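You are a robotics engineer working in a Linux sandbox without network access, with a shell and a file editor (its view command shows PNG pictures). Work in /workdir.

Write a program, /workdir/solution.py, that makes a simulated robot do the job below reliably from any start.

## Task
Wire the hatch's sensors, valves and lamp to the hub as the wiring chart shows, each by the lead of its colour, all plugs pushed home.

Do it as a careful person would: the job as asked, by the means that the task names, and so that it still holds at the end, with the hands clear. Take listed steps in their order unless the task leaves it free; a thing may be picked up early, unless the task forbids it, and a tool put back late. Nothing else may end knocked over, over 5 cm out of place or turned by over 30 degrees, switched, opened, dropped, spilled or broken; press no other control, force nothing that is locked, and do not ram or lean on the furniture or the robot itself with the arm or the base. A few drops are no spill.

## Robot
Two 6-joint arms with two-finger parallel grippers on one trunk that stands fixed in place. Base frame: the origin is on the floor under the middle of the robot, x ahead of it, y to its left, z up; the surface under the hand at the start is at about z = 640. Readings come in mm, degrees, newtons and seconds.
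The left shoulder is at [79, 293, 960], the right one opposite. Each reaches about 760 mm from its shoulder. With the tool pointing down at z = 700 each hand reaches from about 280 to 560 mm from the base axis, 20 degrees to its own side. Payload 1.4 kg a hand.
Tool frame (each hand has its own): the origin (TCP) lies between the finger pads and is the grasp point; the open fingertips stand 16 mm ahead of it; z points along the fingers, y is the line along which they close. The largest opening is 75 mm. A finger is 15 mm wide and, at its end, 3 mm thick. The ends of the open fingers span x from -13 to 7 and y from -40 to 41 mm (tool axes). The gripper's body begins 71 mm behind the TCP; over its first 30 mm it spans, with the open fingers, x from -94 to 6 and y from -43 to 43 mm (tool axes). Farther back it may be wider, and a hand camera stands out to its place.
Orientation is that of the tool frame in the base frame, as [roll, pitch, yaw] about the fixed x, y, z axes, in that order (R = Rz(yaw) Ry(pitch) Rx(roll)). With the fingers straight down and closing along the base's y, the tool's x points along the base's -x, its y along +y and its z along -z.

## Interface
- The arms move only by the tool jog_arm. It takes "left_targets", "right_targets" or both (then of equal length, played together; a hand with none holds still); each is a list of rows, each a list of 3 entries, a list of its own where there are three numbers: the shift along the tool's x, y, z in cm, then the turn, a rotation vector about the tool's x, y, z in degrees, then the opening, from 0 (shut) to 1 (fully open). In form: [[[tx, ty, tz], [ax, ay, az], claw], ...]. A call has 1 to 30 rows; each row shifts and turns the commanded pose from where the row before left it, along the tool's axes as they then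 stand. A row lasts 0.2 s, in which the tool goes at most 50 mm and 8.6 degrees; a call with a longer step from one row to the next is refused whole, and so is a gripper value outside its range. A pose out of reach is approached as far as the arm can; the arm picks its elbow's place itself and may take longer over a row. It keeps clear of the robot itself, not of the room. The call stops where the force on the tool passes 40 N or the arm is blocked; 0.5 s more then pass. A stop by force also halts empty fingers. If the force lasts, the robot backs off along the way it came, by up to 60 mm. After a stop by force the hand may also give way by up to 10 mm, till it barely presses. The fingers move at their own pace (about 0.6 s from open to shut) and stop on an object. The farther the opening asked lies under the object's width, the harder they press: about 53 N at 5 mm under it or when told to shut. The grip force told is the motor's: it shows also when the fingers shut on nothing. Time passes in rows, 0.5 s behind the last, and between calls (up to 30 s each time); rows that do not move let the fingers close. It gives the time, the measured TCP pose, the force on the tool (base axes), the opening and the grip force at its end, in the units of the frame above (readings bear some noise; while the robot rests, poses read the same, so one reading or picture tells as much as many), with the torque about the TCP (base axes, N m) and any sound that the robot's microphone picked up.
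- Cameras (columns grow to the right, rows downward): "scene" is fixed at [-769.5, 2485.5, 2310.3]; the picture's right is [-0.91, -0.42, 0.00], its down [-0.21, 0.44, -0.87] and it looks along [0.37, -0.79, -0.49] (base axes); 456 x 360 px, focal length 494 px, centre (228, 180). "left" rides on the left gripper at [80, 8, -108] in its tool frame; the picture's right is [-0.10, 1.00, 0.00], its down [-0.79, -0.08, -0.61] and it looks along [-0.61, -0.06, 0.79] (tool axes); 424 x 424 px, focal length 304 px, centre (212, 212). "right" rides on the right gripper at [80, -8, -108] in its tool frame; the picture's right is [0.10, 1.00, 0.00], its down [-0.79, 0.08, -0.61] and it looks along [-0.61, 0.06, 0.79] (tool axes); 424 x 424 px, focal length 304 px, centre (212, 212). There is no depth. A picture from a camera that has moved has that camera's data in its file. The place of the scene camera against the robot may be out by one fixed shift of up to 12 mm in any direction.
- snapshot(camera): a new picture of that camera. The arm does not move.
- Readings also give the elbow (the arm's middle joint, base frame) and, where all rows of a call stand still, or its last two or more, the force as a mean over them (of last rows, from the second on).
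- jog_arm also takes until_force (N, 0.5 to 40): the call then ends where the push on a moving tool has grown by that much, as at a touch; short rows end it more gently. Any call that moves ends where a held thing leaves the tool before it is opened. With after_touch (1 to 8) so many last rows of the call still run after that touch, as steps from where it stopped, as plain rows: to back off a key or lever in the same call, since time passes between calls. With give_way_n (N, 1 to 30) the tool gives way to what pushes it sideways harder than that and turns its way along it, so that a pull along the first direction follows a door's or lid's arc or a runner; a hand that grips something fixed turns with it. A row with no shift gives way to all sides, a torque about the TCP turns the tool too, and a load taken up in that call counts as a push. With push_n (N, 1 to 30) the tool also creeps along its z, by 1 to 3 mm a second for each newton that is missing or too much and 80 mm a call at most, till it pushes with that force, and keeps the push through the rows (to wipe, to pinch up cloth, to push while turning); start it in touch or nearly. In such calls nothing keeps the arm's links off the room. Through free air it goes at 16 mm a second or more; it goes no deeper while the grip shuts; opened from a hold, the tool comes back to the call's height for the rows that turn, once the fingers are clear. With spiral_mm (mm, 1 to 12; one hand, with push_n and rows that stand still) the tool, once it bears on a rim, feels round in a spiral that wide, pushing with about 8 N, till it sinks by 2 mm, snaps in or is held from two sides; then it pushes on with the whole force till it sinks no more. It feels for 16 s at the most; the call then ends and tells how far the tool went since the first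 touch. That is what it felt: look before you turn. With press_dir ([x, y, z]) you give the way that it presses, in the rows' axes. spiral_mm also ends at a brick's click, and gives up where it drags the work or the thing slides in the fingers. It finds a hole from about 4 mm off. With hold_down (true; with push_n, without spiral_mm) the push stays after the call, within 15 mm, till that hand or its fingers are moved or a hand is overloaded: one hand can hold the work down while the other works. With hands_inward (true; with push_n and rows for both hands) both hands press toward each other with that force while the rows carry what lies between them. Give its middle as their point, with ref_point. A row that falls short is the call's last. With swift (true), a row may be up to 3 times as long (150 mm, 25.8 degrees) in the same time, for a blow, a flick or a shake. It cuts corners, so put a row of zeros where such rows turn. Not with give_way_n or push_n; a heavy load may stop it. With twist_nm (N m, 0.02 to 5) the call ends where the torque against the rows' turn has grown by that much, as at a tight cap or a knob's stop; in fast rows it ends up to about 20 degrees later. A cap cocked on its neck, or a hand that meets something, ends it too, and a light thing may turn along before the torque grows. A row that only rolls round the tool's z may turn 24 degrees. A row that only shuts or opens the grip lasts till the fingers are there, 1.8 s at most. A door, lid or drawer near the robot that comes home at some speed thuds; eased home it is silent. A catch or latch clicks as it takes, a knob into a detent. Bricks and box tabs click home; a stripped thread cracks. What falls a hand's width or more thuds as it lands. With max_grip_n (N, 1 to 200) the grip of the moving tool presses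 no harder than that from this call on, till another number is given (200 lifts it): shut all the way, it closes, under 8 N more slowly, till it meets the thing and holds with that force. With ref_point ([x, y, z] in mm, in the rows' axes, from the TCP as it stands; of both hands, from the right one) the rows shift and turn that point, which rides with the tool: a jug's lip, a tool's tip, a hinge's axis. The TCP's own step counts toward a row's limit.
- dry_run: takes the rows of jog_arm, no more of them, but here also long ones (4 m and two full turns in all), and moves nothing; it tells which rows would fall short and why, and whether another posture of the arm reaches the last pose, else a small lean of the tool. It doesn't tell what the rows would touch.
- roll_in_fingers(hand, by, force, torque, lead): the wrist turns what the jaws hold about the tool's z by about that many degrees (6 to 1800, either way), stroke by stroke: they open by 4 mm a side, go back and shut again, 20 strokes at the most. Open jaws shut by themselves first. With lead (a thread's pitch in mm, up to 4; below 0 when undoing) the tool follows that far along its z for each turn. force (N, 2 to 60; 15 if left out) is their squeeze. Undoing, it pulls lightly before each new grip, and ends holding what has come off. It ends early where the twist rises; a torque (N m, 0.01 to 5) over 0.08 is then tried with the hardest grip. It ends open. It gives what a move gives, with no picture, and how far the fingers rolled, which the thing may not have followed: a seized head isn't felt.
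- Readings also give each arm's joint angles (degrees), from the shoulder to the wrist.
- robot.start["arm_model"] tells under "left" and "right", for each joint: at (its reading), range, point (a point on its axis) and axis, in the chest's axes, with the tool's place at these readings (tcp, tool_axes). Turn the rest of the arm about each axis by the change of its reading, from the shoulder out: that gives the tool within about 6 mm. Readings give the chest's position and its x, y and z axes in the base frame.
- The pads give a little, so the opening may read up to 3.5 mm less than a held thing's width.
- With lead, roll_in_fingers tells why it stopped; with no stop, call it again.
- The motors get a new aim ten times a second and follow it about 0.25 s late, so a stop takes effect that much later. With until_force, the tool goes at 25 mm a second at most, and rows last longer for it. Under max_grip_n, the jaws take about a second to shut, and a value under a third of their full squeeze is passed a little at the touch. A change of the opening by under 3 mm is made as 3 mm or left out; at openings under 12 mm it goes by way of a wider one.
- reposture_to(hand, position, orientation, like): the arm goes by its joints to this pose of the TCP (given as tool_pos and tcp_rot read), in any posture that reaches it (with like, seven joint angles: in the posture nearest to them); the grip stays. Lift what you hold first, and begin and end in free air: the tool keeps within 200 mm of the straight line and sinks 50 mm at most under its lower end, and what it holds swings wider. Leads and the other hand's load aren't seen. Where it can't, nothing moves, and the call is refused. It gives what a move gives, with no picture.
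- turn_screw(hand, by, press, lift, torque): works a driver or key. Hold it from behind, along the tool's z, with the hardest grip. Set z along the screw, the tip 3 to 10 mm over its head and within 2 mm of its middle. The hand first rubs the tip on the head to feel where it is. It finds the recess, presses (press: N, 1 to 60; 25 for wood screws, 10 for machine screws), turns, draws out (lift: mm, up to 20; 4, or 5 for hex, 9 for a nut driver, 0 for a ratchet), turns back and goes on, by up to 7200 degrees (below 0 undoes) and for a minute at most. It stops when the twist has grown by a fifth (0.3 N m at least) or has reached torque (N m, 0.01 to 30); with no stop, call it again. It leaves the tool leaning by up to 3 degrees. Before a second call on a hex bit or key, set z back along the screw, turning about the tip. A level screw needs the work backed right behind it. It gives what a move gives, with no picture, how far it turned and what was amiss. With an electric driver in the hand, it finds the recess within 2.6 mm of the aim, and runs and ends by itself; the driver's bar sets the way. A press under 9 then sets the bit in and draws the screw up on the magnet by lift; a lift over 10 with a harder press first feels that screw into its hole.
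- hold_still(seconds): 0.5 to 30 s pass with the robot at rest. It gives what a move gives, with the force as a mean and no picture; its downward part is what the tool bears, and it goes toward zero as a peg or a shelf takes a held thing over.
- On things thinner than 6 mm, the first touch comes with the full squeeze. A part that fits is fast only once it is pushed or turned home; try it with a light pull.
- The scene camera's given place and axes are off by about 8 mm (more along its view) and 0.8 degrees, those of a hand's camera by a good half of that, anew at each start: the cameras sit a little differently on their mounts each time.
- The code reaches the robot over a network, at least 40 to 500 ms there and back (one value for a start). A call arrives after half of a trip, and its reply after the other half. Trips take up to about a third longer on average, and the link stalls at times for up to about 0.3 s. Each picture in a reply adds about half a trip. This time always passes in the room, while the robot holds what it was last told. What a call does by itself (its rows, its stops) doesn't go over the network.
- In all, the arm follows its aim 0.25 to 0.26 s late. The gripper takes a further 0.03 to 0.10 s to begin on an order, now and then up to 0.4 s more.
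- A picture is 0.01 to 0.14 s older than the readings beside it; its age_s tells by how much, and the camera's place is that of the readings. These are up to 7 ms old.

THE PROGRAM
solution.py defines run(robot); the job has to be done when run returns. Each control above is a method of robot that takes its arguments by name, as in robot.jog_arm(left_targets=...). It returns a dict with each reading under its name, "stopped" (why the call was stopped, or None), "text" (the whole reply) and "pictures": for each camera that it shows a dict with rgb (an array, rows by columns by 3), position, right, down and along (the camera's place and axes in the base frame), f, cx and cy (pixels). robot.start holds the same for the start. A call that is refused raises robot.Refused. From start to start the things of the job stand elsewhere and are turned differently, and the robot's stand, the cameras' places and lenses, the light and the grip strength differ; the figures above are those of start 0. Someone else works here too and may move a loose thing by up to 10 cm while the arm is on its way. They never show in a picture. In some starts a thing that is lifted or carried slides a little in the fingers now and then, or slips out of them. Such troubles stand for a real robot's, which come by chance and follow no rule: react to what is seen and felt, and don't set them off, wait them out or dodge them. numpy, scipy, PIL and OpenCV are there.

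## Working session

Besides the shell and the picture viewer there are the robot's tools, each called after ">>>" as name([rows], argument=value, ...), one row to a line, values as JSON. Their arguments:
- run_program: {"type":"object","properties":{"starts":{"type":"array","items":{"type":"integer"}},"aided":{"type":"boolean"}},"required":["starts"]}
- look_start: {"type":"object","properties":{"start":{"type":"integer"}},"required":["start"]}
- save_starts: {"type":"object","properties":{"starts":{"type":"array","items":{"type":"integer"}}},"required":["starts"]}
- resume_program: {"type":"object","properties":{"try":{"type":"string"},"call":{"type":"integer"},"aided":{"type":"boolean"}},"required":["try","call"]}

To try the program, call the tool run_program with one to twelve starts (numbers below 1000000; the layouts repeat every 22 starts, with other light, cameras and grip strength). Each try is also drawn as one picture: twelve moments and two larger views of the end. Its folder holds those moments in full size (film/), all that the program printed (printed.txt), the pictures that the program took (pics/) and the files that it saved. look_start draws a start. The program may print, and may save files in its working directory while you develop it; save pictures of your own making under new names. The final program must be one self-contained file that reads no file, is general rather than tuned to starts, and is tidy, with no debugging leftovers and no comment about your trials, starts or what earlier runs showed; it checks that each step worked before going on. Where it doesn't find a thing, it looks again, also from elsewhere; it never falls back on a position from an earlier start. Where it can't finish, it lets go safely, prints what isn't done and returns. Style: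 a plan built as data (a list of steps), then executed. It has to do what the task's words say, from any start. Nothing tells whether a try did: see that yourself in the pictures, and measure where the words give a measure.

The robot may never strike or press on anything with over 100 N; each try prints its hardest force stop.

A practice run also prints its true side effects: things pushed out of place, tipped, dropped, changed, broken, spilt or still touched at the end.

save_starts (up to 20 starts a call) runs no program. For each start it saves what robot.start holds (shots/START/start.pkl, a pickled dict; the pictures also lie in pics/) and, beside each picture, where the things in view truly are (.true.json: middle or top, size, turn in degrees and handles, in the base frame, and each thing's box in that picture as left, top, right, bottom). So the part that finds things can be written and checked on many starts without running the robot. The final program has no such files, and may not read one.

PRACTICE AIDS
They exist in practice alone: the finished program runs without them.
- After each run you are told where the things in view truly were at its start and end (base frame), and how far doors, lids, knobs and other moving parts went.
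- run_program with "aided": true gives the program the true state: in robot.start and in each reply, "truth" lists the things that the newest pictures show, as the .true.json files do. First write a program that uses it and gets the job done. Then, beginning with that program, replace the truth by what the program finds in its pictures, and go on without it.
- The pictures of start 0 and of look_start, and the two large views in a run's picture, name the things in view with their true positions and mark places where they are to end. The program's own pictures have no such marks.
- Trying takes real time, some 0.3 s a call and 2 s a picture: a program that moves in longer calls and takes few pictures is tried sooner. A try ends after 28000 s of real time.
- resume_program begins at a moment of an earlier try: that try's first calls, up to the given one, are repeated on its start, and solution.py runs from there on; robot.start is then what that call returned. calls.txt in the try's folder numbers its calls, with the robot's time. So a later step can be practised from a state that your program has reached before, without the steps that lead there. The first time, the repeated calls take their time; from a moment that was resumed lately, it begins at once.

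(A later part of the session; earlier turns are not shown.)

```bash
cd /workdir && sed -n 1,520p solution.py
```

```text
"""Wire the hatch's sensors, valves and lamp to the hub as the wiring chart shows.

All work is done in the plate frame: origin in the middle of the plate's top, x towards the row of
devices, y to the left, z up; millimetres and degrees. The arms' readings are too rough for the job,
so every picture is matched to a model of the plate, which tells where the hand truly is and
calibrates the arm. A plug's frame lies in the tip of its pin, with x pointing the way it goes in.
"""
import copy
import itertools
from collections import namedtuple

import cv2
import numpy as np
from numpy.linalg import inv, norm
from scipy.ndimage import gaussian_filter1d
from scipy.optimize import linear_sum_assignment
from scipy.spatial.transform import Rotation

# ---------------------------------------------------------------- what the parts are like

PLATE_HALF = np.array([169.8, 335.0])
PLATE_HEIGHT, PLATE_THICKNESS = 648.0, 8.0
PLATE_COLOUR = (186, 167, 123)
RING_X, FACE_X, HOME_X, BACK_X = 105.1, 106.4, 114.0, 158.3
SOCKET_Z, RING_OUTER, RING_INNER = 33.5, 9.7, 4.9
DEVICES = {"door sensor": 285.0, "rack sensor": 220.0, "gate sensor": 155.0,
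           "bolt valve": -155.0, "gate valve": -220.0, "signal lamp": -285.0}
PORT_PITCH = 34.0
PORTS = {f"hub port {n}": PORT_PITCH * (3.5 - n) for n in range(1, 7)}
SOCKETS = {**DEVICES, **PORTS}
DEVICE_HALF, DEVICE_TOP, HUB_HALF, HUB_TOP, LAMP_TOP = 24.4, 56.7, 107.4, 68.7, 86.0

# Lengths along a plug, from the tip of its pin.
PIN_END, COLLAR_END, BODY_END, BOOT_END = 8.0, 17.1, 38.5, 50.0
BODY_MIDDLE = (COLLAR_END + BODY_END) / 2
PLUG_RADIUS, BOOT_RADII = 6.2, (3.6, 2.4)
CABLE_LENGTH, CABLE_RADIUS = 450.0, 2.0

# Colours as multiples of the plate's colour.
COLOURS = {"yellow": (1.22, 1.18, 0.37), "orange": (1.21, 0.70, 0.37), "red": (0.95, 0.33, 0.34),
           "purple": (0.70, 0.46, 1.20), "blue": (0.35, 0.57, 1.26), "green": (0.33, 0.76, 0.53)}
METAL_COLOUR = (0.85, 0.92, 1.12)

# A finger's outline in the tool frame, y counted from its pad: front edge, tip, back edge.
FINGER = np.array([[-46.89, 1.89, -32.94], [-9.11, -0.13, 12.14], [3.38, 0.35, 14.95],
                   [4.73, 2.67, 14.28], [5.10, 7.42, -13.17], [9.27, 21.60, -57.39]])
# The robot's platform in the base frame, and the balls round the wrist and the left hand (x, y, z, radius in
# the tool frame) that the robot keeps off it.
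PLATFORM_FRONT, PLATFORM_Z, PLATFORM_HALF = 148.0, 825.5, 23.5
WRIST_RADIUS = 64.0
HAND_BALLS = np.array([[84, 9, -121, 34], [-7, -5, 10, 57], [-4, -51, -52, 31],
                       [-78, -38, -61, 45], [-44, 0, -176, 46], [-42, 17, -39, 74]])
FULL_OPENING, PICK_OPENING = 75.0, 26.0
GRIPPED_OPENINGS = (8.5, 13.0)
TRAVEL_Z = 115.0
MOST_ROWS, MOST_ATTEMPTS = 30, 14


class Trouble(Exception):
    """A step did not work out."""


# ---------------------------------------------------------------- geometry

def unit(v):
    return v / np.maximum(norm(v, axis=-1, keepdims=True), 1e-9)


def twist(d):
    """The pose(s) for shift and rotation vector d = (x, y, z, rx, ry, rz)."""
    d = np.asarray(d, float)
    pose = np.zeros(d.shape[:-1] + (4, 4))
    turn = Rotation.from_rotvec(d[..., 3:].reshape(-1, 3), degrees=True).as_matrix()
    pose[..., :3, :3] = turn.reshape(d.shape[:-1] + (3, 3))
    pose[..., :3, 3] = d[..., :3]
    pose[..., 3, 3] = 1
    return pose


def untwist(pose):
    turn = Rotation.from_matrix(pose[..., :3, :3].reshape(-1, 3, 3)).as_rotvec(degrees=True)
    return np.concatenate([pose[..., :3, 3], turn.reshape(pose.shape[:-2] + (3,))], axis=-1)


def frame(x=0.0, y=0.0, z=0.0, roll=0.0, pitch=0.0, yaw=0.0):
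    pose = np.eye(4)
    pose[:3, :3] = Rotation.from_euler("xyz", [roll, pitch, yaw], degrees=True).as_matrix()
    pose[:3, 3] = x, y, z
    return pose


def frame_of_axes(position, axes):
    pose = frame(*position)
    pose[:3, :3] = Rotation.from_matrix(np.transpose(axes)).as_matrix()
    return pose


def hand_at(x, y, z, yaw=0.0, tilt=0.0):
    """A tool pose whose fingers point down, then are swung forward by tilt and round by yaw."""
    return frame(x, y, z, pitch=180 - tilt, yaw=yaw)


def carry(pose, points):
    """Points (n, 3) taken through one pose or a stack of poses."""
    return np.asarray(points) @ np.swapaxes(pose[..., :3, :3], -1, -2) + pose[..., None, :3, 3]


def spread(*sigmas):
    return np.diag(np.square(sigmas).astype(float))


def ground(points):
    """The height of the plate, or of the bench round it, under these points."""
    return -PLATE_THICKNESS * np.any(np.abs(points[..., :2]) > PLATE_HALF, axis=-1)


def socket_pose(name):
    """The pose of a plug that is home in this socket."""
    return frame(HOME_X, SOCKETS[name], SOCKET_Z)


def middle(plug):
    """The middle of a plug's body."""
    return plug[:3, 3] - plug[:3, 0] * BODY_MIDDLE


def lies_flat(plug):
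    return middle(plug)[2] < PLUG_RADIUS + CABLE_RADIUS


def plug_doubt(*sigmas):
    """The covariance of a plug's pose, from the spread of the middle of its body."""
    lever = np.eye(6)
    lever[1, 5], lever[2, 4] = np.radians([1, -1]) * BODY_MIDDLE
    return lever @ spread(*sigmas) @ lever.T


def raised(pose, height):
    return frame(z=height) @ pose


def aloft(hand):
    return raised(hand, max(TRAVEL_Z - hand[2, 3], 0))


GRIP_SPOT = frame(x=-30)
# How a plug lies when its cable runs over other leads and holds its tail up.
PROPPED = frame(x=-PIN_END, pitch=9) @ frame(x=PIN_END)
# The tool's pose against the grip spot: leaning back for plugging in, upright for only shifting a plug.
LEANING, UPRIGHT = hand_at(-5, 0, 9.7, tilt=30), hand_at(-3.3, 0, 9.5)
# All holds that will do for shifting a plug, with their costs. Leaning sideways gets the wrist off the platform.
SHIFTING_HOLDS = [(0, LEANING)] + [(abs(roll), frame(roll=roll, yaw=yaw) @ raised(UPRIGHT, abs(roll) / 4))
                                   for yaw in (0, 180) for roll in (0, -6, 6, -12, 12)]


def hand_for(plug, hold=LEANING, turn=0):
    return plug @ GRIP_SPOT @ frame(yaw=turn) @ hold


# ---------------------------------------------------------------- pictures and outlines

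CHANNELS = {name: 2 * unit(np.subtract(colour, np.mean(colour))) for name, colour in COLOURS.items()}
CHANNELS["light"] = np.array([0.35, 0.55, 0.10])


def tint(rgb):
    """A colour without its brightness."""
    logs = np.log(np.add(rgb, 0.05))
    return logs - logs.mean(-1, keepdims=True)


class Picture:
    """A hand camera's picture, with colours scaled so that the plate is white."""

    def __init__(self, shot, plate_colour):
        self.rgb = np.asarray(shot["rgb"], np.float32) / np.float32(plate_colour)
        self.focal = shot["f"]
        self.centre = np.array([shot["cx"], shot["cy"]])
        self.size = np.array(self.rgb.shape[1::-1])
        self.free = np.ones(self.rgb.shape[:2], np.uint8)
        self.view = None
        self.slopes, self.likenesses = {}, {}

    def channel(self, name):
        return self.rgb @ np.float32(CHANNELS[name])

    def likeness(self, name):
        """How much (0 to 1) each pixel has the colour of a lead, or that of metal."""
        if name not in self.likenesses:
            tints = tint(cv2.GaussianBlur(self.rgb, (0, 0), 0.7))
            if name == "metal":
                amount = 1 - norm(tints - tint(METAL_COLOUR), axis=2) / norm(tint(METAL_COLOUR))
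            else:
                nearest = (tints @ unit(tint(list(COLOURS.values()))).T).argmax(2) == list(COLOURS).index(name)
                amount = nearest * (tints @ tint(COLOURS[name])) / norm(tint(COLOURS[name])) ** 2
            self.likenesses[name] = np.float32(np.clip((amount - 0.25) / 0.35, 0, 1) * self.free)
        return self.likenesses[name]

    def slope(self, name, blur):
        """The direction in which a channel falls, of length 1 at clear edges, with a rim of zeros."""
        if (name, blur) not in self.slopes:
            slope = -blur * np.dstack(np.gradient(cv2.GaussianBlur(self.channel(name), (0, 0), blur))[::-1])
            slope *= self.free[..., None] / np.sqrt((slope ** 2).sum(2, keepdims=True) + 0.05 ** 2)
            self.slopes[name, blur] = np.pad(slope, ((1, 1), (1, 1), (0, 0)))
        return self.slopes[name, blur]

    def project(self, view, points):
        """Pixels of points; view takes them to the camera's frame."""
        seen = carry(view, points)
        return seen[..., :2] / np.maximum(seen[..., 2:], 1.0) * self.focal + self.centre

    def rays(self, pixels):
        return unit(np.c_[(pixels - self.centre) / self.focal, np.ones(len(pixels))])

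    def covered(self, mask):
        """A copy in which the pixels of a mask, and those next to them, count as hidden."""
        rest = copy.copy(self)
        rest.free = self.free & (cv2.dilate(mask, cv2.getStructuringElement(cv2.MORPH_ELLIPSE, (7, 7))) == 0)
        rest.slopes, rest.likenesses = {}, {}
        return rest

    def without(self, view, hulls):
        """A copy in which the convex hulls of these sets of points count as hidden."""
        mask = np.zeros_like(self.free)
        for points in hulls:
            if carry(view, points)[:, 2].min() > 1:
                pixels = self.project(view, points).clip(-5000, 5000).astype(np.int32)
                cv2.fillConvexPoly(mask, cv2.convexHull(pixels), 1)
        return self.covered(mask)

    def without_other_leads(self, colour):
        mask = np.uint8(sum(self.likeness(other) for other in COLOURS if other != colour) > 0.8)
        return self.covered(cv2.morphologyEx(mask, cv2.MORPH_OPEN, np.ones((4, 4))))

    def shows(self, pixels):
        cell = np.clip(pixels, 0, self.size - 1).astype(int)
        inside = np.all((pixels > 3) & (pixels < self.size - 3), axis=-1)
        return inside & (self.free[cell[..., 1], cell[..., 0]] > 0)


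def camera_pose(shot):
    return frame_of_axes(shot["position"], [shot["right"], shot["down"], shot["along"]])


def sample(image, pixels):
    """Values of an image at a grid (rows, columns, 2) of pixels."""
    return cv2.remap(image, np.float32(pixels - 0.5), None, cv2.INTER_LINEAR, borderMode=cv2.BORDER_REPLICATE)


def peaks(image, least, apart, most):
    """Columns and rows of the highest local maxima."""
    rows, columns = np.nonzero((image >= cv2.dilate(image, np.ones((apart, apart)))) & (image > least))
    return np.c_[columns, rows][np.argsort(-image[rows, columns])[:most]]


class Outline:
    """Points on the edges of a thing, each with the edge's course and the side on which a channel falls."""

    def __init__(self):
        self.points = self.courses = self.falls = np.zeros((0, 3))
        self.channels = np.zeros(0, str)

    def add(self, points, courses, falls, channel):
        self.points = np.r_[self.points, points]
        self.courses = np.r_[self.courses, np.broadcast_to(courses, points.shape)]
        self.falls = np.r_[self.falls, np.broadcast_to(falls, points.shape)]
        self.channels = np.r_[self.channels, [channel] * len(points)]

    def line(self, start, end, fall, count, channel="light"):
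        self.add(np.linspace(start, end, 2 * count + 1)[1::2], unit(np.subtract(end, start)), fall, channel)

    def arc(self, centre, radius, spokes, falls, channel="light"):
        """Points of a circle round the x axis."""
        self.add(centre + radius * spokes, np.cross([1, 0, 0], spokes), falls, channel)

    def seen(self, picture, view):
        """Pixels of the points, and the edges' normals there."""
        pixels = picture.project(view, self.points)
        normals = unit(picture.project(view, self.points + 0.1 * self.courses) - pixels)[:, ::-1] * [1, -1]
        falls = picture.project(view, self.points + 0.1 * self.falls) - pixels
        return pixels, normals * np.sign((falls * normals).sum(1, keepdims=True))


def spokes_at(angles):
    angles = np.radians(angles)
    return np.c_[np.zeros(len(angles)), np.cos(angles), np.sin(angles)]


def plate_outline(eye):
    outline = Outline()
    spokes = spokes_at(np.arange(0, 360, 22.5))
    for y in SOCKETS.values():
        outline.arc([RING_X, y, SOCKET_Z], RING_OUTER, spokes, spokes)
        outline.arc([RING_X, y, SOCKET_Z], RING_INNER, spokes[::2], -spokes[::2])
    dark_boxes = [(y, DEVICE_HALF, DEVICE_TOP) for name, y in DEVICES.items() if "sensor" in name]
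    for y, half, top in dark_boxes + [(0, HUB_HALF, HUB_TOP)]:
        outline.line([FACE_X, y - half, 0], [FACE_X, y + half, 0], [0, 0, 1], round(half / 5))
        if eye[2] > top + 10:
            outline.line([BACK_X, y - half, top], [BACK_X, y + half, top], [0, 0, -1], round(half / 5))
        for side in (1, -1):
            edge = y + side * half
            if (eye[1] - edge) * side < 0:
                outline.line([FACE_X, edge, 0], [FACE_X, edge, top], [0, -side, 0], 6)
                outline.line([FACE_X, edge, top], [BACK_X, edge, top], [0, -side, 0], 4)
    for name, y in DEVICES.items():
        if "sensor" not in name:
            outline.line([FACE_X, y - DEVICE_HALF, 0], [FACE_X, y + DEVICE_HALF, 0], [0, 0, -1], 5, "blue")
    near, half = -PLATE_HALF[0], PLATE_HALF[1]
    outline.line([near, -half, 0], [near, half, 0], [-1, 0, 0], 30, "red")
    for side in (1, -1):
        outline.line([near, side * half, 0], [FACE_X, side * half, 0], [0, side, 0], 20, "red")
    return outline


def finger_corners(corners, opening):
    return [(corners + [0, opening / 2, 0]) * [1, side, 1] for side in (1, -1)]


def gripper_hulls(opening):
    bar = [[x, y, z] for x, z in ((9, -57), (-30, -110)) for y in (90, -90)]
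    return finger_corners(np.r_[FINGER, [[-70, 0, -60], [9, 22, -64]]], opening) + [bar]


def fingers_outline(eye, opening):
    outline = Outline()
    for side, corners in zip((1, -1), finger_corners(FINGER, opening)):
        for start, end, count in zip(corners, corners[1:], (14, 6, 4, 10, 8)):
            outline.line(start, end, side * unit(np.cross(start - eye, end - start)), count)
    return outline


def plug_outline(eye, colour):
    outline = Outline()
    facing = np.degrees(np.arctan2(eye[2], eye[1]))
    back = np.array([-1.0, 0, 0])
    for start, end, radii, count in ((COLLAR_END + 1, BODY_END - 1, (PLUG_RADIUS, PLUG_RADIUS), 8),
                                     (BODY_END + 5, BOOT_END, (np.mean(BOOT_RADII) + 0.2, BOOT_RADII[1]), 3)):
        grazing = np.degrees(np.arccos(min(radii[0] / norm(eye[1:]), 1)))
        for spoke in spokes_at([facing - grazing, facing + grazing]):
            outline.line(start * back + radii[0] * spoke, end * back + radii[1] * spoke, spoke, count, colour)
    outline.arc(COLLAR_END * back, PLUG_RADIUS, spokes_at(facing + np.linspace(-50, 50, 10)), -back, colour)
    shoulders = facing + 180 * (eye[0] < -BODY_END) + np.array([-72, -61, -50, -40, 40, 50, 61, 72])
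    outline.arc(BODY_END * back, PLUG_RADIUS - 0.4, spokes_at(shoulders), back, colour)
    return outline


def plug_hull(pose):
    rim = PLUG_RADIUS * spokes_at(np.arange(0, 360, 30))
    return carry(pose, np.r_[rim - [PIN_END, 0, 0], rim - [BODY_END, 0, 0], rim / 2 - [BOOT_END, 0, 0]])


# ---------------------------------------------------------------- matching outlines to pictures

Match = namedtuple("Match", "step information share count")
EDGE_NOISE = 0.8


def find_edges(picture, channels, pixels, normals, reach):
    """For each point: how far along its normal the edge lies, and how clear it is (0 to 1)."""
    along = np.arange(-reach - 2, reach + 2.01, 0.5)
    profiles = np.zeros((len(pixels), len(along)))
    for name in set(channels):
        image, chosen = picture.channel(name), channels == name
        for aside in (-1, 0, 1):
            middles = pixels[chosen] + aside * normals[chosen, ::-1] * [1, -1]
            profiles[chosen] += sample(image, middles[:, None] + along[:, None] * normals[chosen, None]) / 3
    fall = -2 * gaussian_filter1d(profiles, 1.6, axis=1, order=1, mode="nearest")
    crest = (fall[:, 1:-1] >= fall[:, :-2]) & (fall[:, 1:-1] > fall[:, 2:]) & (np.abs(along[1:-1]) <= reach)
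    score = crest * np.sqrt(fall[:, 1:-1].clip(0)) * np.exp(-0.5 * (along[1:-1] / reach) ** 2)
    best = score.argmax(1) + 1
    before, top, after = (fall[np.arange(len(best)), best + k] for k in (-1, 0, 1))
    offsets = along[best] + 0.25 * np.clip((before - after) / np.minimum(before - 2 * top + after, -1e-9), -1, 1)
    return offsets, (score.max(1) > 0) * np.clip((top - 0.015) / 0.04, 0, 1)


def rate_views(picture, outline, views, blur):
    """How well the outline fits the picture under each of many similar views."""
    pixels, normals = outline.seen(picture, views[0])
    near = np.all((pixels > -60) & (pixels < picture.size + 60), axis=1)
    scores = np.zeros(len(views))
    for name in set(outline.channels[near]):
        chosen = near & (outline.channels == name)
        slope = picture.slope(name, blur)
        cells = np.clip(picture.project(views, outline.points[chosen]) + 1, 0, picture.size + 1).astype(int)
        agreement = np.einsum("vpk,pk->vp", slope[cells[..., 1], cells[..., 0]], normals[chosen])
        scores += (agreement * np.abs(agreement)).sum(1)
    return scores


def match(picture, outline_from, view_for, doubt):
    """Find the step (six numbers, with covariance doubt) for which view_for(step) lays an outline on the picture.

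    Also gives the information that the edges hold on the step, and the share of them that was found.
    """
    def outline_at(step):
        views = view_for(step + np.r_[np.zeros((1, 6)), 0.01 * np.eye(6)])
        outline = outline_from(inv(views[0])[:3, 3])
        pixels, normals = outline.seen(picture, views[0])
        slopes = ((picture.project(views[1:], outline.points) - pixels) * normals).sum(2).T / 0.01
        return outline, pixels, normals, slopes, picture.shows(pixels)

    step, prior = np.zeros(6), inv(doubt)
    outline, _, _, slopes, shown = outline_at(step)
    if shown.sum() < 6:
        return Match(step, np.zeros((6, 6)), 0.0, 0)
    scatter = np.percentile(np.sqrt(((slopes[shown] @ doubt) * slopes[shown]).sum(1)), 80)
    dice, parents, scale = np.random.default_rng(0), step[None], 1.3
    while scatter * scale > 1.5:
        count = int(np.clip(150 * scatter * scale, 400, 3000))
        trials = np.resize(parents, (count, 6)) + scale * dice.multivariate_normal(np.zeros(6), doubt, count)
        trials = np.r_[parents, trials]
        scores = rate_views(picture, outline, view_for(trials), np.clip(scatter * scale / 5, 1.2, 3.5))
        parents = trials[np.argsort(0.1 * ((trials @ prior) * trials).sum(1) - scores)[:8]]
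        scale *= 0.4
    step = parents[0]
    for reach in (5, 3, 2, 2):
        outline, pixels, normals, slopes, shown = outline_at(step)
        offsets, clear = find_edges(picture, outline.channels, pixels, normals, reach)
        change = np.zeros(6)
        for _ in range(4):
            misfit = offsets - slopes @ change
            weights = shown * clear / (1 + (misfit / (0.3 * reach)) ** 2) / EDGE_NOISE ** 2
            information = (slopes.T * weights) @ slopes
            change = np.linalg.solve(information + prior, (slopes.T * weights) @ offsets - prior @ step)
        step = step + change
    found = shown & (clear > 0.1) & (np.abs(misfit) < 1.2)
    return Match(step, information, found.sum() / max(shown.sum(), 6), shown.sum())


def find_rings(picture):
    """Pixels of things that look like a socket's ring, seen from above."""
    light = picture.channel("light")
    likeness = np.zeros_like(light)
    for radius, squash in itertools.product((5, 6, 7.2, 8.6, 10.4), (0.65, 0.85)):
        half = int(1.4 * radius)
        down, across = np.mgrid[-half:half + 1, -half:half + 1]
        distance = np.hypot(across, down / squash) / radius
        ring = cv2.GaussianBlur(np.float32(np.select([distance < 0.45, distance < 1], [0, 1], 0.35)), (0, 0), 0.9)
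        found = cv2.matchTemplate(light, ring, cv2.TM_CCOEFF_NORMED)
        likeness = np.maximum(likeness, np.pad(found, half))
    return peaks(likeness * picture.free, 0.45, 11, 14) + 0.5


def find_plate(picture, camera):
    """The view of the plate, from pairs of rings and the camera's rough pose in the base frame; or None."""
    rays = picture.rays(find_rings(picture)) @ camera[:3, :3].T
    rays = rays[rays[:, 2] < -0.2]
    spots = rays * (PLATE_HEIGHT + SOCKET_Z - camera[2, 3]) / rays[:, 2:]
    row = sorted(SOCKETS.values())
    outline = plate_outline(np.array([-150.0, 0, 400]))
    guesses = []
    for (right, left), (right_y, left_y) in itertools.product(itertools.permutations(spots, 2), zip(row, row[1:])):
        span = left - right
        if abs(span[0]) > 0.4 * span[1] or not 0.78 < norm(span) / (left_y - right_y) < 1.28:
            continue
        views = []
        for rise, pitch in itertools.product((0, -0.05, 0.05, -0.1, 0.1), (0, -3, 3, -6, 6, -9, 9)):
            between = left * (1 + rise * norm(span) / norm(left)) - right
            y_axis = unit(between)
            x_axis = unit(np.cross(y_axis, [0, 0, 1]))
            ring = frame_of_axes(camera[:3, 3] + right * (left_y - right_y) / norm(between),
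                                 [x_axis, y_axis, np.cross(x_axis, y_axis)])
            views.append(inv(camera) @ ring @ frame(pitch=pitch) @ frame(-RING_X, -right_y, -SOCKET_Z))
        scores = rate_views(picture, outline, np.array(views), 2.0)
        guesses.append((scores.max(), views[scores.argmax()]))
    best_score, best_view = 100.0, None
    for _, view in sorted(guesses, key=lambda guess: -guess[0])[:8]:
        def view_for(step):
            return view @ frame(x=FACE_X) @ twist(step) @ frame(x=-FACE_X)
        found = match(picture, plate_outline, view_for, spread(4, 4, 4, 2, 3, 2))
        view = view_for(found.step)
        score = rate_views(picture, plate_outline(inv(view)[:3, 3]), view[None], 1.2)[0]
        if score > best_score and found.share > 0.75:
            best_score, best_view = score, view
    return best_view


def find_shifted_plate(picture, view):
    """The view of a plate that may have slid on the bench since this view held."""
    shifts = np.array([[x, y, 0, 0, 0, yaw] for x in range(-120, 121, 5) for y in range(-120, 121, 5)
                       for yaw in np.arange(-12, 12.1, 1.5)])
    shifts = shifts[np.argsort(norm(shifts, axis=1))]
    for _ in range(2):
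        views = view @ twist(shifts)
        scores = rate_views(picture, plate_outline(inv(view)[:3, 3]), views, 2.5)
        view = views[np.argmax(scores - norm(shifts, axis=1) / 50)]
    return view


def rate_plugs(picture, colour, poses):
    """How much the colours in the picture look like a plug (about 1 at best) at each of these poses."""
    def mean(image, lengths, widths, radius=PLUG_RADIUS):
        points = [tips - length * axes + width * across + np.sqrt(max(radius ** 2 - width ** 2, 0)) * facing
                  for length in lengths for width in widths]
        pixels = picture.project(picture.view, np.stack(points, axis=1))
        return (sample(image, pixels) * picture.shows(pixels)).mean(1)

    tips, axes = poses[:, :3, 3], poses[:, :3, 0]
    across = unit(np.cross(axes, tips - inv(picture.view)[:3, 3]))
    facing = np.cross(axes, across)
    coloured, metal = picture.likeness(colour), picture.likeness("metal")
    return (0.8 * mean(coloured, (20, 24, 28, 32, 36), (-4.8, -3, 3, 4.8)) + 0.2 * mean(coloured, (42, 46, 50), (0,), 0)
            + 0.2 * mean(metal, (9, 12), (-3, 0, 3)) + 0.5 * mean(1 - coloured, (2, 6, 10, 13), (-4, 0, 4))
            + 0.5 * mean(1 - coloured, (16, 22, 28, 34, 44, 50), (-9.5, 9.5)) - 1.2)


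def match_plug(picture, colour, pose, doubt):
    """A plug's pose refined from the picture, and the share of its outline that is seen there."""
    found = match(picture.without_other_leads(colour), lambda eye: plug_outline(eye, colour),
                  lambda step: picture.view @ pose @ twist(step), doubt)
    return pose @ twist(found.step), found.share * min(found.count / 24, 1)


def plug_near(picture, colour, place):
    """The score and the pose of the likeliest level plug that has its middle near this place and at its height."""
    shifts = [[x, y, 0, 0, 0, yaw] for x in range(-6, 7, 3) for y in range(-6, 7, 3) for yaw in range(-180, 180, 10)]
    poses = frame(*place) @ twist(shifts) @ frame(x=BODY_MIDDLE)
    scores = rate_plugs(picture, colour, poses)
    if scores.max() < 0.4 or place[0] > FACE_X:
        return 0.0, poses[0]
```

```bash
cd /workdir && sed -n 520,1020p solution.py
```

```text
        return 0.0, poses[0]
    pose, share = match_plug(picture, colour, poses[scores.argmax()], plug_doubt(2.5, 2.5, 0.05, 0.01, 0.1, 7))
    return share * rate_plugs(picture, colour, pose[None])[0], pose


def plug_towards(picture, colour, place):
    """The same for a plug that may rest on hanging cables, nearer to the camera. Its size tells how near."""
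    sight = inv(picture.view)[:3, 3] - place
    levels = [plug_near(picture, colour, place + sight * height / sight[2]) for height in range(0, 41, 10)]
    _, pose = max(levels, key=lambda plug: plug[0])
    nearer = np.r_[15 * unit(sight) @ pose[:3, :3], 0, 0, 0]
    pose, share = match_plug(picture, colour, pose, plug_doubt(1, 1, 1, 0.01, 5, 2) + np.outer(nearer, nearer))
    score = share * rate_plugs(picture, colour, pose[None])[0]
    if score < max(levels[0][0], 0.65) or (middle(pose) - place)[2] < 5.5 * max(norm(sight) / 180, 1) ** 2:
        return levels[0]
    # It does less harm to grip too deep than too high.
    return score, frame(*-2 * sight / sight[2]) @ pose


def find_plugs(picture, colour):
    """Poses of the plugs of this colour that lie about, the likeliest first."""
    eye = inv(picture.view)
    mask = cv2.morphologyEx(np.uint8(picture.likeness(colour) > 0.5), cv2.MORPH_CLOSE, np.ones((3, 3)))
    thickness = cv2.GaussianBlur(cv2.distanceTransform(mask, cv2.DIST_L2, 5), (0, 0), 1.5)
    spots = peaks(thickness, 1.5, 11, 200)
    rays = picture.rays(spots + 0.5) @ eye[:3, :3].T
    ranges = np.zeros(len(rays))
    for _ in range(3):
        heights = ground(eye[:3, 3] + ranges[:, None] * rays) + PLUG_RADIUS
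        ranges = (heights - eye[2, 3]) / np.minimum(rays[:, 2], -0.05)
    radii = thickness[spots[:, 1], spots[:, 0]] * ranges / picture.focal
    plugs = []
    for place, radius in zip(eye[:3, 3] + ranges[:, None] * rays, radii):
        if 2.6 < radius < 11 and np.all(np.abs(place[:2]) < PLATE_HALF + 150):
            plugs.append((plug_towards if radius > 4.8 else plug_near)(picture, colour, place))
    plugs.sort(key=lambda plug: -plug[0])
    return [pose for n, (score, pose) in enumerate(plugs)
            if score > 0.45 and all(norm(middle(pose) - middle(other)) > 12 for _, other in plugs[:n])]


def find_in_socket(picture, colour, socket):
    """The pose of the plug of this colour that sticks in a socket, however deep; or None."""
    poses = socket_pose(socket) @ twist(np.outer(np.arange(-10, 3, 0.5), [1, 0, 0, 0, 0, 0]))
    outline = plug_outline(inv(picture.view @ poses[-1])[:3, 3], colour)
    scores = rate_views(picture, outline, picture.view @ poses, 1.2) / len(outline.points)
    scores += rate_plugs(picture, colour, poses)
    return poses[scores.argmax()] if scores.max() > 0.8 else None


def droop(points):
    """How high a cable hangs over these points on its way down from a socket."""
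    return np.interp(points[..., 0], [-70, 0, HOME_X - BOOT_END], [0, 16, SOCKET_Z - CABLE_RADIUS])


class CableMap:
    """Where on the plate each colour was last seen."""

    CELL = 2.0
    CELLS = np.dstack(np.meshgrid(np.arange(-PLATE_HALF[0], FACE_X, CELL),
                                  np.arange(-PLATE_HALF[1], PLATE_HALF[1], CELL), CABLE_RADIUS))

    def __init__(self):
        self.layers = {colour: np.zeros(self.CELLS.shape[:2], np.float32) for colour in COLOURS}

    def update(self, picture, plugged):
        for colour, layer in self.layers.items():
            cells = self.CELLS + droop(self.CELLS)[..., None] * [0, 0, colour in plugged]
            pixels = picture.project(picture.view, cells)
            shown = picture.shows(pixels) & (norm(carry(picture.view, cells), axis=2) < 420)
            shown &= np.all(np.abs(cells[..., :2]) < PLATE_HALF - 5, axis=2)
            layer[shown] = sample(picture.likeness(colour), pixels)[shown]

    def others_at(self, colour, points):
        """How much (0 to 1) there is of other leads at each of a grid of points."""
        others = sum(self.layers.values()) - self.layers[colour]
        return sample(others, (points[..., :2] + PLATE_HALF) / self.CELL + 0.5)

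    def clutter(self, colour, plugs, margin=0):
        """How many square millimetres of other leads lie where the fingers close on each of these plugs."""
        width = PICK_OPENING / 2 + 3 + margin
        points = [[x, y, 0] for x in np.arange(-6 - margin, 7 + margin, self.CELL)
                  for y in np.arange(-width, width + 1, self.CELL)]
        return self.CELL ** 2 * self.others_at(colour, carry(plugs @ GRIP_SPOT, points)).sum(1)

    def lift(self, colour, plugs):
        """About how high other leads would hold each of these plugs up, by lying under it or under its cable."""
        points = np.array([[x, y, 0] for x in range(-150, 12, 3) for y in range(-12, 13, 3)])
        spots = carry(plugs, points)
        heights = self.others_at(colour, spots).clip(0, 1) * (droop(spots) + 2 * CABLE_RADIUS)
        return (heights * np.interp(-points[:, 0], [BOOT_END, 150], [1, 0])).max(1)


# ---------------------------------------------------------------- reading the chart

# The wall behind the plate, in cells of one millimetre, as a reader sees it.
WALL = np.dstack(np.broadcast_arrays(220.0, np.arange(400, -400, -1), np.arange(440, 60, -1)[:, None]))


def rims(mask):
    return cv2.findContours(mask, cv2.RETR_EXTERNAL, cv2.CHAIN_APPROX_SIMPLE)[0]


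def word_shape(ink):
    """Ink cut to its bounds and brought to one size, as a vector of length 1. A single sign keeps its proportions."""
    left, top, width, height = cv2.boundingRect(np.uint8(ink >= 0.5 * ink.max()))
    blur = 1.0
    if width < height:
        left, width, blur = np.average(np.arange(ink.shape[1]), weights=ink.sum(0) + 1e-9) - height / 2, height, 2.8
    word = cv2.getRectSubPix(np.float32(ink), (width, height), (left + (width - 1) / 2, top + (height - 1) / 2))
    word = cv2.GaussianBlur(cv2.resize(word, (40, 14), interpolation=cv2.INTER_AREA), (0, 0), blur, sigmaY=1)
    return unit((word - word.mean()).ravel())


def printed(word):
    sheet = np.zeros((90, 400), np.uint8)
    return word_shape(cv2.putText(sheet, word.upper(), (30, 70), cv2.FONT_HERSHEY_SIMPLEX, 2, 255, 7))


def words_in_box(light, box, count):
    """The shapes of the one or two light words in a dark box, which is given as a rotated rectangle."""
    centre, size, angle = box
    level, half = (angle + 45) % 90 - 45, np.sort(size)[::-1] / 2 - [4, 1 + count]
    grid = np.dstack(np.meshgrid(*[np.arange(-reach, reach, 0.5) for reach in half]))
    patch = sample(light, grid @ frame(yaw=level)[:2, :2].T + centre + 0.5)
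    ink = (patch - np.percentile(patch, 15, axis=1, keepdims=True)).clip(0)
    if count == 1:
        return [word_shape(ink)]
    third = ink.shape[1] // 3
    space = third + gaussian_filter1d(ink.max(0), 2)[third:2 * third].argmin()
    return [word_shape(ink[:, :space]), word_shape(ink[:, space:])]


def read_rows(picture):
    """How well the chart's row of each colour reads as each device and as each port: two tables, 0 where unseen."""
    pixels = picture.project(picture.view, WALL)
    shown = picture.shows(pixels)
    light = sample(picture.channel("light"), pixels)
    paper = cv2.blur(cv2.dilate(light * shown, np.ones((41, 41))), (41, 41))
    dark = np.uint8(shown & (light < 0.5 * paper) & (np.ptp(sample(picture.rgb, pixels), axis=2) < 0.3 * paper))
    cv2.drawContours(dark, rims(dark), -1, 1, cv2.FILLED)
    dark = cv2.morphologyEx(cv2.morphologyEx(dark, cv2.MORPH_OPEN, np.ones((13, 5))), cv2.MORPH_CLOSE, np.ones((1, 31)))
    boxes = [cv2.minAreaRect(rim) for rim in rims(dark)]
    tables = np.zeros((2, len(COLOURS), len(DEVICES)))
    for row, colour in enumerate(COLOURS):
        _, cover, _, tag = cv2.minMaxLoc(cv2.blur(sample(picture.likeness(colour), pixels) * shown, (71, 21)))
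        for box in boxes:
            across, down = np.subtract(box[0], tag)
            if cover > 0.4 and 70 < abs(across) < 220 and abs(down) < 14 and 18 < min(box[1]) < 40:
                names = [name.split() for name in DEVICES] if across < 0 else [name.split()[-1:] for name in PORTS]
                words = words_in_box(light, box, len(names[0]))
                tables[int(across > 0), row] = [np.mean([shape @ printed(word) for shape, word in zip(words, name)])
                                                for name in names]
    return tables


# ---------------------------------------------------------------- the arms

class Arm:
    """One arm: its kinematics, their calibration against the plate, its camera and its moves."""

    # How far off the model may be: six joint offsets, the sag of four joints, the plate's pose, the tool's seat.
    FIX_SPREAD = np.array([1, 1, 1, 6, 2, 3, 2, 2, 3, 3, 150, 150, 15, 0.3, 0.3, 10, 2, 2, 2, 0.6, 0.6, 0.6])
    PLATE_PLACE = [10, 11, 15]
    WORKPLACE = frame(400, 0, PLATE_HEIGHT)
    PLAY = spread(0.8, 0.9, 0.8, 0.2, 0.2, 0.2)
    STRAIN = spread(4, 2, 4, 0.5, 0.8, 0.5)
    EASY_POSTURE = np.array([20.0, 40, 110, 0, 90, 0])
    # Degrees by which each joint gives under one newton metre.
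    SOFTNESS = np.array([0.2, 0.2, 0.18, 5.0, 5.0, 5.0])

    def __init__(self, robot, side, arms, filled):
        self.robot, self.side, self.arms, self.filled = robot, side, arms, filled
        self.sign = 1 if side == "left" else -1
        model = robot.start["arm_model"][side]
        moving = np.any(model["axis"], axis=1)
        chest = frame_of_axes(robot.start["chest position"], robot.start["chest axes"])
        self.zero, self.limits = np.array(model["at"])[moving], np.array(model["range"])[moving]
        self.pivots = carry(chest, model["point"])[moving]
        self.axes = unit(np.array(model["axis"])[moving]) @ chest[:3, :3].T
        self.tool_at_zero = chest @ frame_of_axes(model["tcp"], model["tool_axes"])
        self.joints, self.heard_snap, self.caution = self.zero, False, 0
        self.read(robot.start)
        self.aim, self.claw = self.joints, FULL_OPENING
        self.plate_colour = np.array(PLATE_COLOUR, float)
        self.forget_calibration()
        self.mount = self.told_mount = inv(self.told_pose) @ camera_pose(robot.start["pictures"][side])
        self.mount_doubt = spread(2.5, 2.5, 7, 0.5, 0.5, 0.5)
        self.mount_readings = []
        # A gripped plug's pose in the tool frame: as planned, as found when it was gripped, and as last seen.
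        self.planned = self.gripped = self.held = None

    def forget_calibration(self):
        self.lost, self.calibrated = True, False
        self.prior = self.fix, self.fix_doubt = np.zeros(len(self.FIX_SPREAD)), np.eye(len(self.FIX_SPREAD))
        self.sightings, self.misfit = [], np.eye(4)

    # kinematics

    def chain(self, joints):
        """Tool poses in the base frame for joint angles (..., 6), and their Jacobians."""
        turns = twist(np.concatenate([np.zeros(joints.shape + (3,)), (joints - self.zero)[..., None] * self.axes], -1))
        turns[..., :3, 3] = self.pivots - np.einsum("...ij,...j->...i", turns[..., :3, :3], self.pivots)
        pose, pivots, axes = np.eye(4), [], []
        for n in range(6):
            pose = pose @ turns[..., n, :, :]
            pivots.append(pose[..., :3, :3] @ self.pivots[n] + pose[..., :3, 3])
            axes.append(pose[..., :3, :3] @ self.axes[n])
        pose = pose @ self.tool_at_zero
        columns = [np.concatenate([np.radians(np.cross(axis, pose[..., :3, 3] - pivot)), axis], -1)
                   for pivot, axis in zip(pivots, axes)]
        return pose, np.stack(columns, -1)

    def model(self, joints, fix):
        """Where the tool truly is in the plate frame, by a calibration."""
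        offsets, sag, plate, seat = np.split(fix * self.FIX_SPREAD, [6, 10, 16], axis=-1)
        bent = joints + offsets
        bent[..., 1:5] += sag * np.degrees(self.chain(joints)[1][..., 2, 1:5]) / 1000
        return twist(plate) @ inv(self.WORKPLACE) @ self.chain(bent)[0] @ twist(seat)

    def tool_at(self, joints):
        return self.model(joints, self.fix) @ self.misfit

    @property
    def pose(self):
        return self.tool_at(self.joints)

    def solve(self, targets, joints, pose_at):
        """Joint angles that bring pose_at to the targets; NaN where there are none."""
        joints = np.broadcast_to(joints, targets.shape[:-2] + (6,))
        for _ in range(25):
            pose, jacobian = self.chain(joints)
            miss = untwist(inv(pose_at(joints)) @ targets)
            if np.abs(miss).max() < 0.005:
                break
            miss = (miss.reshape(miss.shape[:-1] + (2, 3)) @ np.swapaxes(pose[..., :3, :3], -1, -2)).reshape(miss.shape)
            change = np.linalg.solve(jacobian + 1e-6 * np.eye(6), miss[..., None])[..., 0]
            joints = joints + change / np.maximum(1, np.abs(change).max(-1, keepdims=True) / 25)
        return np.where(np.abs(miss).max(-1, keepdims=True) < 0.1, (joints + 180) % 360 - 180, np.nan)

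    def joints_for(self, poses):
        return self.solve(poses, self.EASY_POSTURE, self.tool_at)

    def joints_for_told(self, pose, near):
        joints = self.solve(pose, near, lambda joints: self.chain(joints)[0])
        return near if np.isnan(joints).any() else joints

    def leeway(self, joints):
        """Degrees to the nearest joint limit, or to an elbow too straight to steer with."""
        room = np.minimum(joints - self.limits[:, 0] - [0, 0, 25, 0, 15, 0],
                          self.limits[:, 1] - joints - [0, 0, 0, 0, 15, 0])
        return np.nan_to_num(room.min(-1), nan=-90)

    def clearance(self, joints):
        """Millimetres between the robot's platform and the wrist or hand."""
        joints = np.nan_to_num(joints, nan=180)
        forearm = self.chain(np.where([1, 1, 1, 0, 0, 0], joints, self.zero))[0] @ inv(self.tool_at_zero)
        balls = np.concatenate([carry(forearm, self.pivots[3:4]),
                                carry(self.chain(joints)[0], HAND_BALLS[:, :3] * [1, self.sign, 1])], -2)
        beyond = np.stack([balls[..., 0] - PLATFORM_FRONT, np.abs(balls[..., 2] - PLATFORM_Z) - PLATFORM_HALF])
        gaps = norm(beyond.clip(0), axis=0) + np.minimum(beyond.max(0), 0)
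        return (gaps - np.r_[WRIST_RADIUS, HAND_BALLS[:, 3]]).min(-1) - self.caution

    def room_at(self, poses):
        """How easily the tool gets to these poses: the joints' leeway, or less if the platform is near."""
        joints = self.joints_for(poses)
        return np.minimum(self.leeway(joints), self.clearance(joints) / 2)

    def cleared(self, *poses):
        """These poses, each shifted forward as far as it takes to keep well off the platform."""
        poses = np.array(poses)
        for _ in range(8):
            joints = self.joints_for(poses)
            lack = np.where(np.isnan(joints[:, 0]), 20 * (poses[:, 0, 3] < 0), 20 - self.clearance(joints))
            if lack.max() <= 0:
                break
            poses[:, 0, 3] += (lack > 0) * np.maximum(lack, 10)
        return poses

    def way_to(self, end, start=None):
        """Poses that lead the tool up, round the platform, over the plugs and down to a pose."""
        def climb(pose):
            return [raised(pose, height) for height in np.arange(20, TRAVEL_Z - 15 - pose[2, 3], 27)]

        start = self.pose if start is None else start
        tops = self.cleared(aloft(start), aloft(end))
        first, last = self.joints_for(tops)
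        if np.isnan(first + last).any():
            return [*tops, end]
        across = self.tool_at(np.linspace(first, last, 2 + int(np.abs(last - first).max() / 25)))
        across[:, :3, 3] = np.linspace(*tops[:, :3, 3], len(across))
        return [*self.cleared(*climb(start), *across, *climb(end)[::-1]), end]

    # readings and moves

    def call(self, control, **arguments):
        try:
            return getattr(self.robot, control)(**arguments)
        except self.robot.Refused as refusal:
            raise Trouble(f"{control} was refused: {refusal}") from refusal

    def read(self, reply):
        self.told_pose = frame(*reply[f"{self.side}_tool_pos"], *reply[f"{self.side}_tcp_rot"])
        self.joints = self.joints_for_told(self.told_pose, np.delete(reply[f"{self.side}_joint angles"], 2))
        self.opening = reply[f"{self.side}_gripper_width"]
        self.force = np.array(reply.get(f"{self.side}_mean force", reply[f"{self.side}_ft_force"]))
        self.heard_snap |= "snap" in str(reply.get("heard"))
        if reply["stopped"]:
            self.aim = self.joints

    def route(self, goals, pace, turn_pace=8):
        """Aims, row by row: the tool runs straight from goal to goal and turns as the joints would turn it."""
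        aims = [self.chain(self.aim)[0]]
        for start, goal in zip([self.aim, *goals], goals):
            trace = self.chain(np.linspace(start, goal, 11))[0]
            turn = 10 * norm(untwist(inv(trace[:-1]) @ trace[1:])[:, 3:], axis=1).max()
            count = int(max(norm(trace[-1, :3, 3] - trace[0, :3, 3]) / pace, turn / turn_pace)) + 1
            leg = self.chain(np.linspace(start, goal, count + 1))[0]
            leg[:, :3, 3] = np.linspace(leg[0, :3, 3], leg[-1, :3, 3], count + 1)
            aims += list(leg[1:])
        return np.array(aims)

    def rows(self, aims):
        return [[list(step[:3] / 10), list(step[3:]), self.claw / FULL_OPENING]
                for step in untwist(inv(aims[:-1]) @ aims[1:])]

    def drive(self, goals, pace=40, rest=2):
        """Go through these joint angles. Gives the reason if the move ends early."""
        aims = self.route(goals, pace)
        rows = self.rows(np.concatenate([aims] + [aims[-1:]] * rest))
        for first in range(0, len(rows), MOST_ROWS):
            reply = self.call("jog_arm", **{f"{self.side}_targets": rows[first:first + MOST_ROWS]})
            for arm in self.arms:
                arm.read(reply)
            if reply["stopped"] or "out of reach" in reply["text"]:
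                self.aim = self.joints
                self.caution = min(self.caution + 5 * ("robot's body" in reply["text"]), 15)
                return reply["stopped"] or "out of reach"
        self.aim = goals[-1]
        return None

    def go(self, *goals, **options):
        reason = self.drive(goals, **options)
        if reason:
            raise Trouble(f"the {self.side} arm stopped: {reason}")

    def goals_for(self, *poses):
        goals = self.joints_for(np.array(poses))
        if self.leeway(goals).min() < -8:
            raise Trouble(f"the {self.side} arm cannot reach that far")
        return goals

    def move(self, *poses, fine=False, **options):
        """Take the tool through these poses. A fine move allows for the way that the joints trail their aim."""
        self.go(*self.goals_for(*poses) + fine * (self.aim - self.joints), **options)

    def can_follow(self, *poses):
        """Whether the tool can go through these poses without the robot being in its own way."""
        goals = self.joints_for(np.array(poses))
        if self.leeway(goals).min() < -8:
            return False
        rows = self.rows(self.route(goals, 300, 50))[:MOST_ROWS]
        text = self.call("dry_run", **{f"{self.side}_targets": rows})["text"]
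        return "short" not in text

    def go_near(self, pose):
        """Take the tool as near to a pose as the platform allows. False if it does not get there."""
        way = self.way_to(self.cleared(pose)[0])
        return self.can_follow(*way) and not self.drive(self.goals_for(*way))

    def steered(self, joints, pose):
        """These joint angles, changed in shoulder and elbow alone, so that the held plug's tip gets to a pose's place.

        The wrist sticks too much for small corrections.
        """
        for _ in range(3):
            tips = (self.tool_at(joints + 0.01 * np.eye(4, 6, -1)) @ self.held)[:, :3, 3]
            joints = joints + np.r_[np.linalg.solve((tips[1:] - tips[0]).T / 0.01, pose[:3, 3] - tips[0]), 0, 0, 0]
        return joints

    def lead_for(self, joints, force):
        """How far the aim has to lie beyond these joint angles for the held plug to press along x with this force."""
        pose, jacobian = self.chain(joints)
        push = force * (pose @ inv(self.tool_at(joints)))[:3, 0]
        lever = pose[:3, :3] @ self.held[:3, 3]
        return self.SOFTNESS * (jacobian.T @ np.r_[np.degrees(push), np.cross(lever, push)]) / 1000

    def grip(self, opening):
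        self.claw = opening
        self.drive([self.aim], rest=1)

    # pictures

    def snap(self, at_fingers=False):
        """A new picture, and the same without the gripper and what it holds."""
        reply = self.call("snapshot", camera=self.side)
        shot = reply["pictures"][self.side]
        self.mount_readings.append(untwist(inv(self.told_pose @ self.told_mount) @ camera_pose(shot)))
        mount = self.told_mount @ twist(np.median(self.mount_readings, axis=0))
        self.joints = self.joints_for_told(camera_pose(shot) @ inv(mount), self.joints)
        picture = Picture(shot, self.plate_colour)
        if at_fingers:
            self.check_mount(picture)
        in_hand = [] if self.held is None else [plug_hull(self.held)]
        return picture, picture.without(inv(self.mount), gripper_hulls(self.opening) + in_hand)

    def check_mount(self, picture):
        """Refine where the camera sits, from the fingers' outline."""
        found = match(picture, lambda eye: fingers_outline(eye, self.opening),
                      lambda step: inv(self.mount @ twist(step)), self.mount_doubt)
        if found.share > 0.5:
            self.mount = self.mount @ twist(found.step)
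            self.mount_doubt = inv(inv(self.mount_doubt) + found.information / 4)

    def look(self, at_fingers=False, strained=False):
        """Take a picture and learn from it where the hand is. A strained arm is bent and unfit to be calibrated."""
        picture, clear = self.snap(at_fingers)
        doubt = self.STRAIN if strained else self.doubt()
        pose, found = self.match_plate(clear, self.model(self.joints, self.fix), doubt)
        if strained:
            self.misfit = twist(found.step) if found.share > 0.55 else self.misfit
        elif found.share > 0.55 and not self.mistook_sockets(clear, pose, found):
            if found.count > 60 and norm(found.step[:3]) > 3.5 and self.calibrated:
                self.allow_shift(6, 1.2)
                for arm in self.arms:
                    arm.lost = arm is not self
            self.learn(pose, found)
        elif found.count > 50:
            for arm in self.arms:
                arm.lost = True
            raise Trouble("the plate is not where it was")
        picture.view = inv(self.pose @ self.mount)
        pixels = clear.project(picture.view, [[x, y, 0] for x in range(-160, 90, 10) for y in range(-320, 321, 10)])
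        if clear.shows(pixels).sum() > 150:
            white = np.median(sample(picture.rgb, pixels[None, clear.shows(pixels)])[0], axis=0)
            picture.rgb, self.plate_colour = picture.rgb / white, self.plate_colour * white
        return picture

    def fix_slopes(self, joints):
        """The model's poses, and how they change (in the tool frame) with each number of the calibration."""
        fixes = self.fix + 1e-3 * np.r_[np.zeros((1, len(self.fix))), np.eye(len(self.fix))]
        poses = self.model(joints[..., None, :], fixes)
        changes = untwist(inv(poses[..., :1, :, :]) @ poses[..., 1:, :, :])
        return poses[..., 0, :, :], np.swapaxes(changes, -1, -2) / 1e-3

    def doubt(self):
        slopes = self.fix_slopes(self.joints)[1]
        return 1.5 * slopes @ self.fix_doubt @ slopes.T + self.PLAY

    def match_plate(self, picture, guess, doubt):
        """The tool's pose, by the plate's outline near a guess, and how well that matched."""
        picture = picture.without(inv(guess @ self.mount), [plug_hull(socket_pose(name)) for name in self.filled])
        found = match(picture, plate_outline, lambda step: inv(guess @ twist(step) @ self.mount), doubt)
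        return guess @ twist(found.step), found

    def match_along_row(self, picture, guess):
        """The best match near a guess or some ports beside it, from where the row of sockets looks much the same."""
        matches = [self.match_plate(picture, frame(y=ports * PORT_PITCH) @ guess, spread(3, 3, 3, 0.5, 0.5, 0.8))
                   for ports in range(-4, 5)]
        return max(matches, key=lambda pair: pair[1].share * (pair[1].count > 50))

    def mistook_sockets(self, picture, pose, found):
        if found.count < 60 or found.share > 0.85:
            return False
        other_pose, other = self.match_along_row(picture, pose)
        return other.share > found.share + 0.12 and norm((other_pose - pose)[:3, 3]) > PORT_PITCH / 2

    def seek_plate(self):
        """Take a picture and look for the plate anywhere in it. False if it is not there."""
        _, clear = self.snap(at_fingers=not self.calibrated)
        if self.calibrated:
            view = find_shifted_plate(clear, inv(self.pose @ self.mount))
        else:
            view = find_plate(clear, self.told_pose @ self.mount)
        if view is not None:
            pose, found = self.match_along_row(clear, inv(self.mount @ view))
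            if found.share > 0.65 and found.count > 60:
                self.allow_shift(100, 10)
                self.learn(pose, found)
                self.lost = False
        return not self.lost

    def allow_shift(self, shift, turn):
        """Keep what was learnt of the arm, but allow for the plate having slid."""
        slack = np.zeros(len(self.fix))
        slack[self.PLATE_PLACE] = shift, shift, turn
        self.prior, self.sightings = (self.fix, self.fix_doubt + spread(*slack / self.FIX_SPREAD)), []

    def learn(self, pose, found):
        """Fit the calibration anew, with one more sighting of the plate."""
        weight = found.information @ inv(np.eye(6) + self.PLAY @ found.information)
        self.sightings.append((self.joints, pose @ self.mount, weight))
        joints, cameras, weights = map(np.array, zip(*self.sightings))
        before, firmness = self.prior[0], inv(self.prior[1])
        for _ in range(3):
            poses, slopes = self.fix_slopes(joints)
            misses = untwist(inv(poses) @ cameras @ inv(self.mount))
            trust = 1 / (1 + np.einsum("ni,nij,nj->n", misses, weights, misses) / 30)
            trust[-1] = 1
            pull = np.einsum("n,nia,nij->naj", trust, slopes, weights)
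            self.fix_doubt = inv(firmness + np.einsum("naj,njb->ab", pull, slopes))
            gradient = np.einsum("naj,nj->a", pull, misses) + firmness @ (before - self.fix)
```

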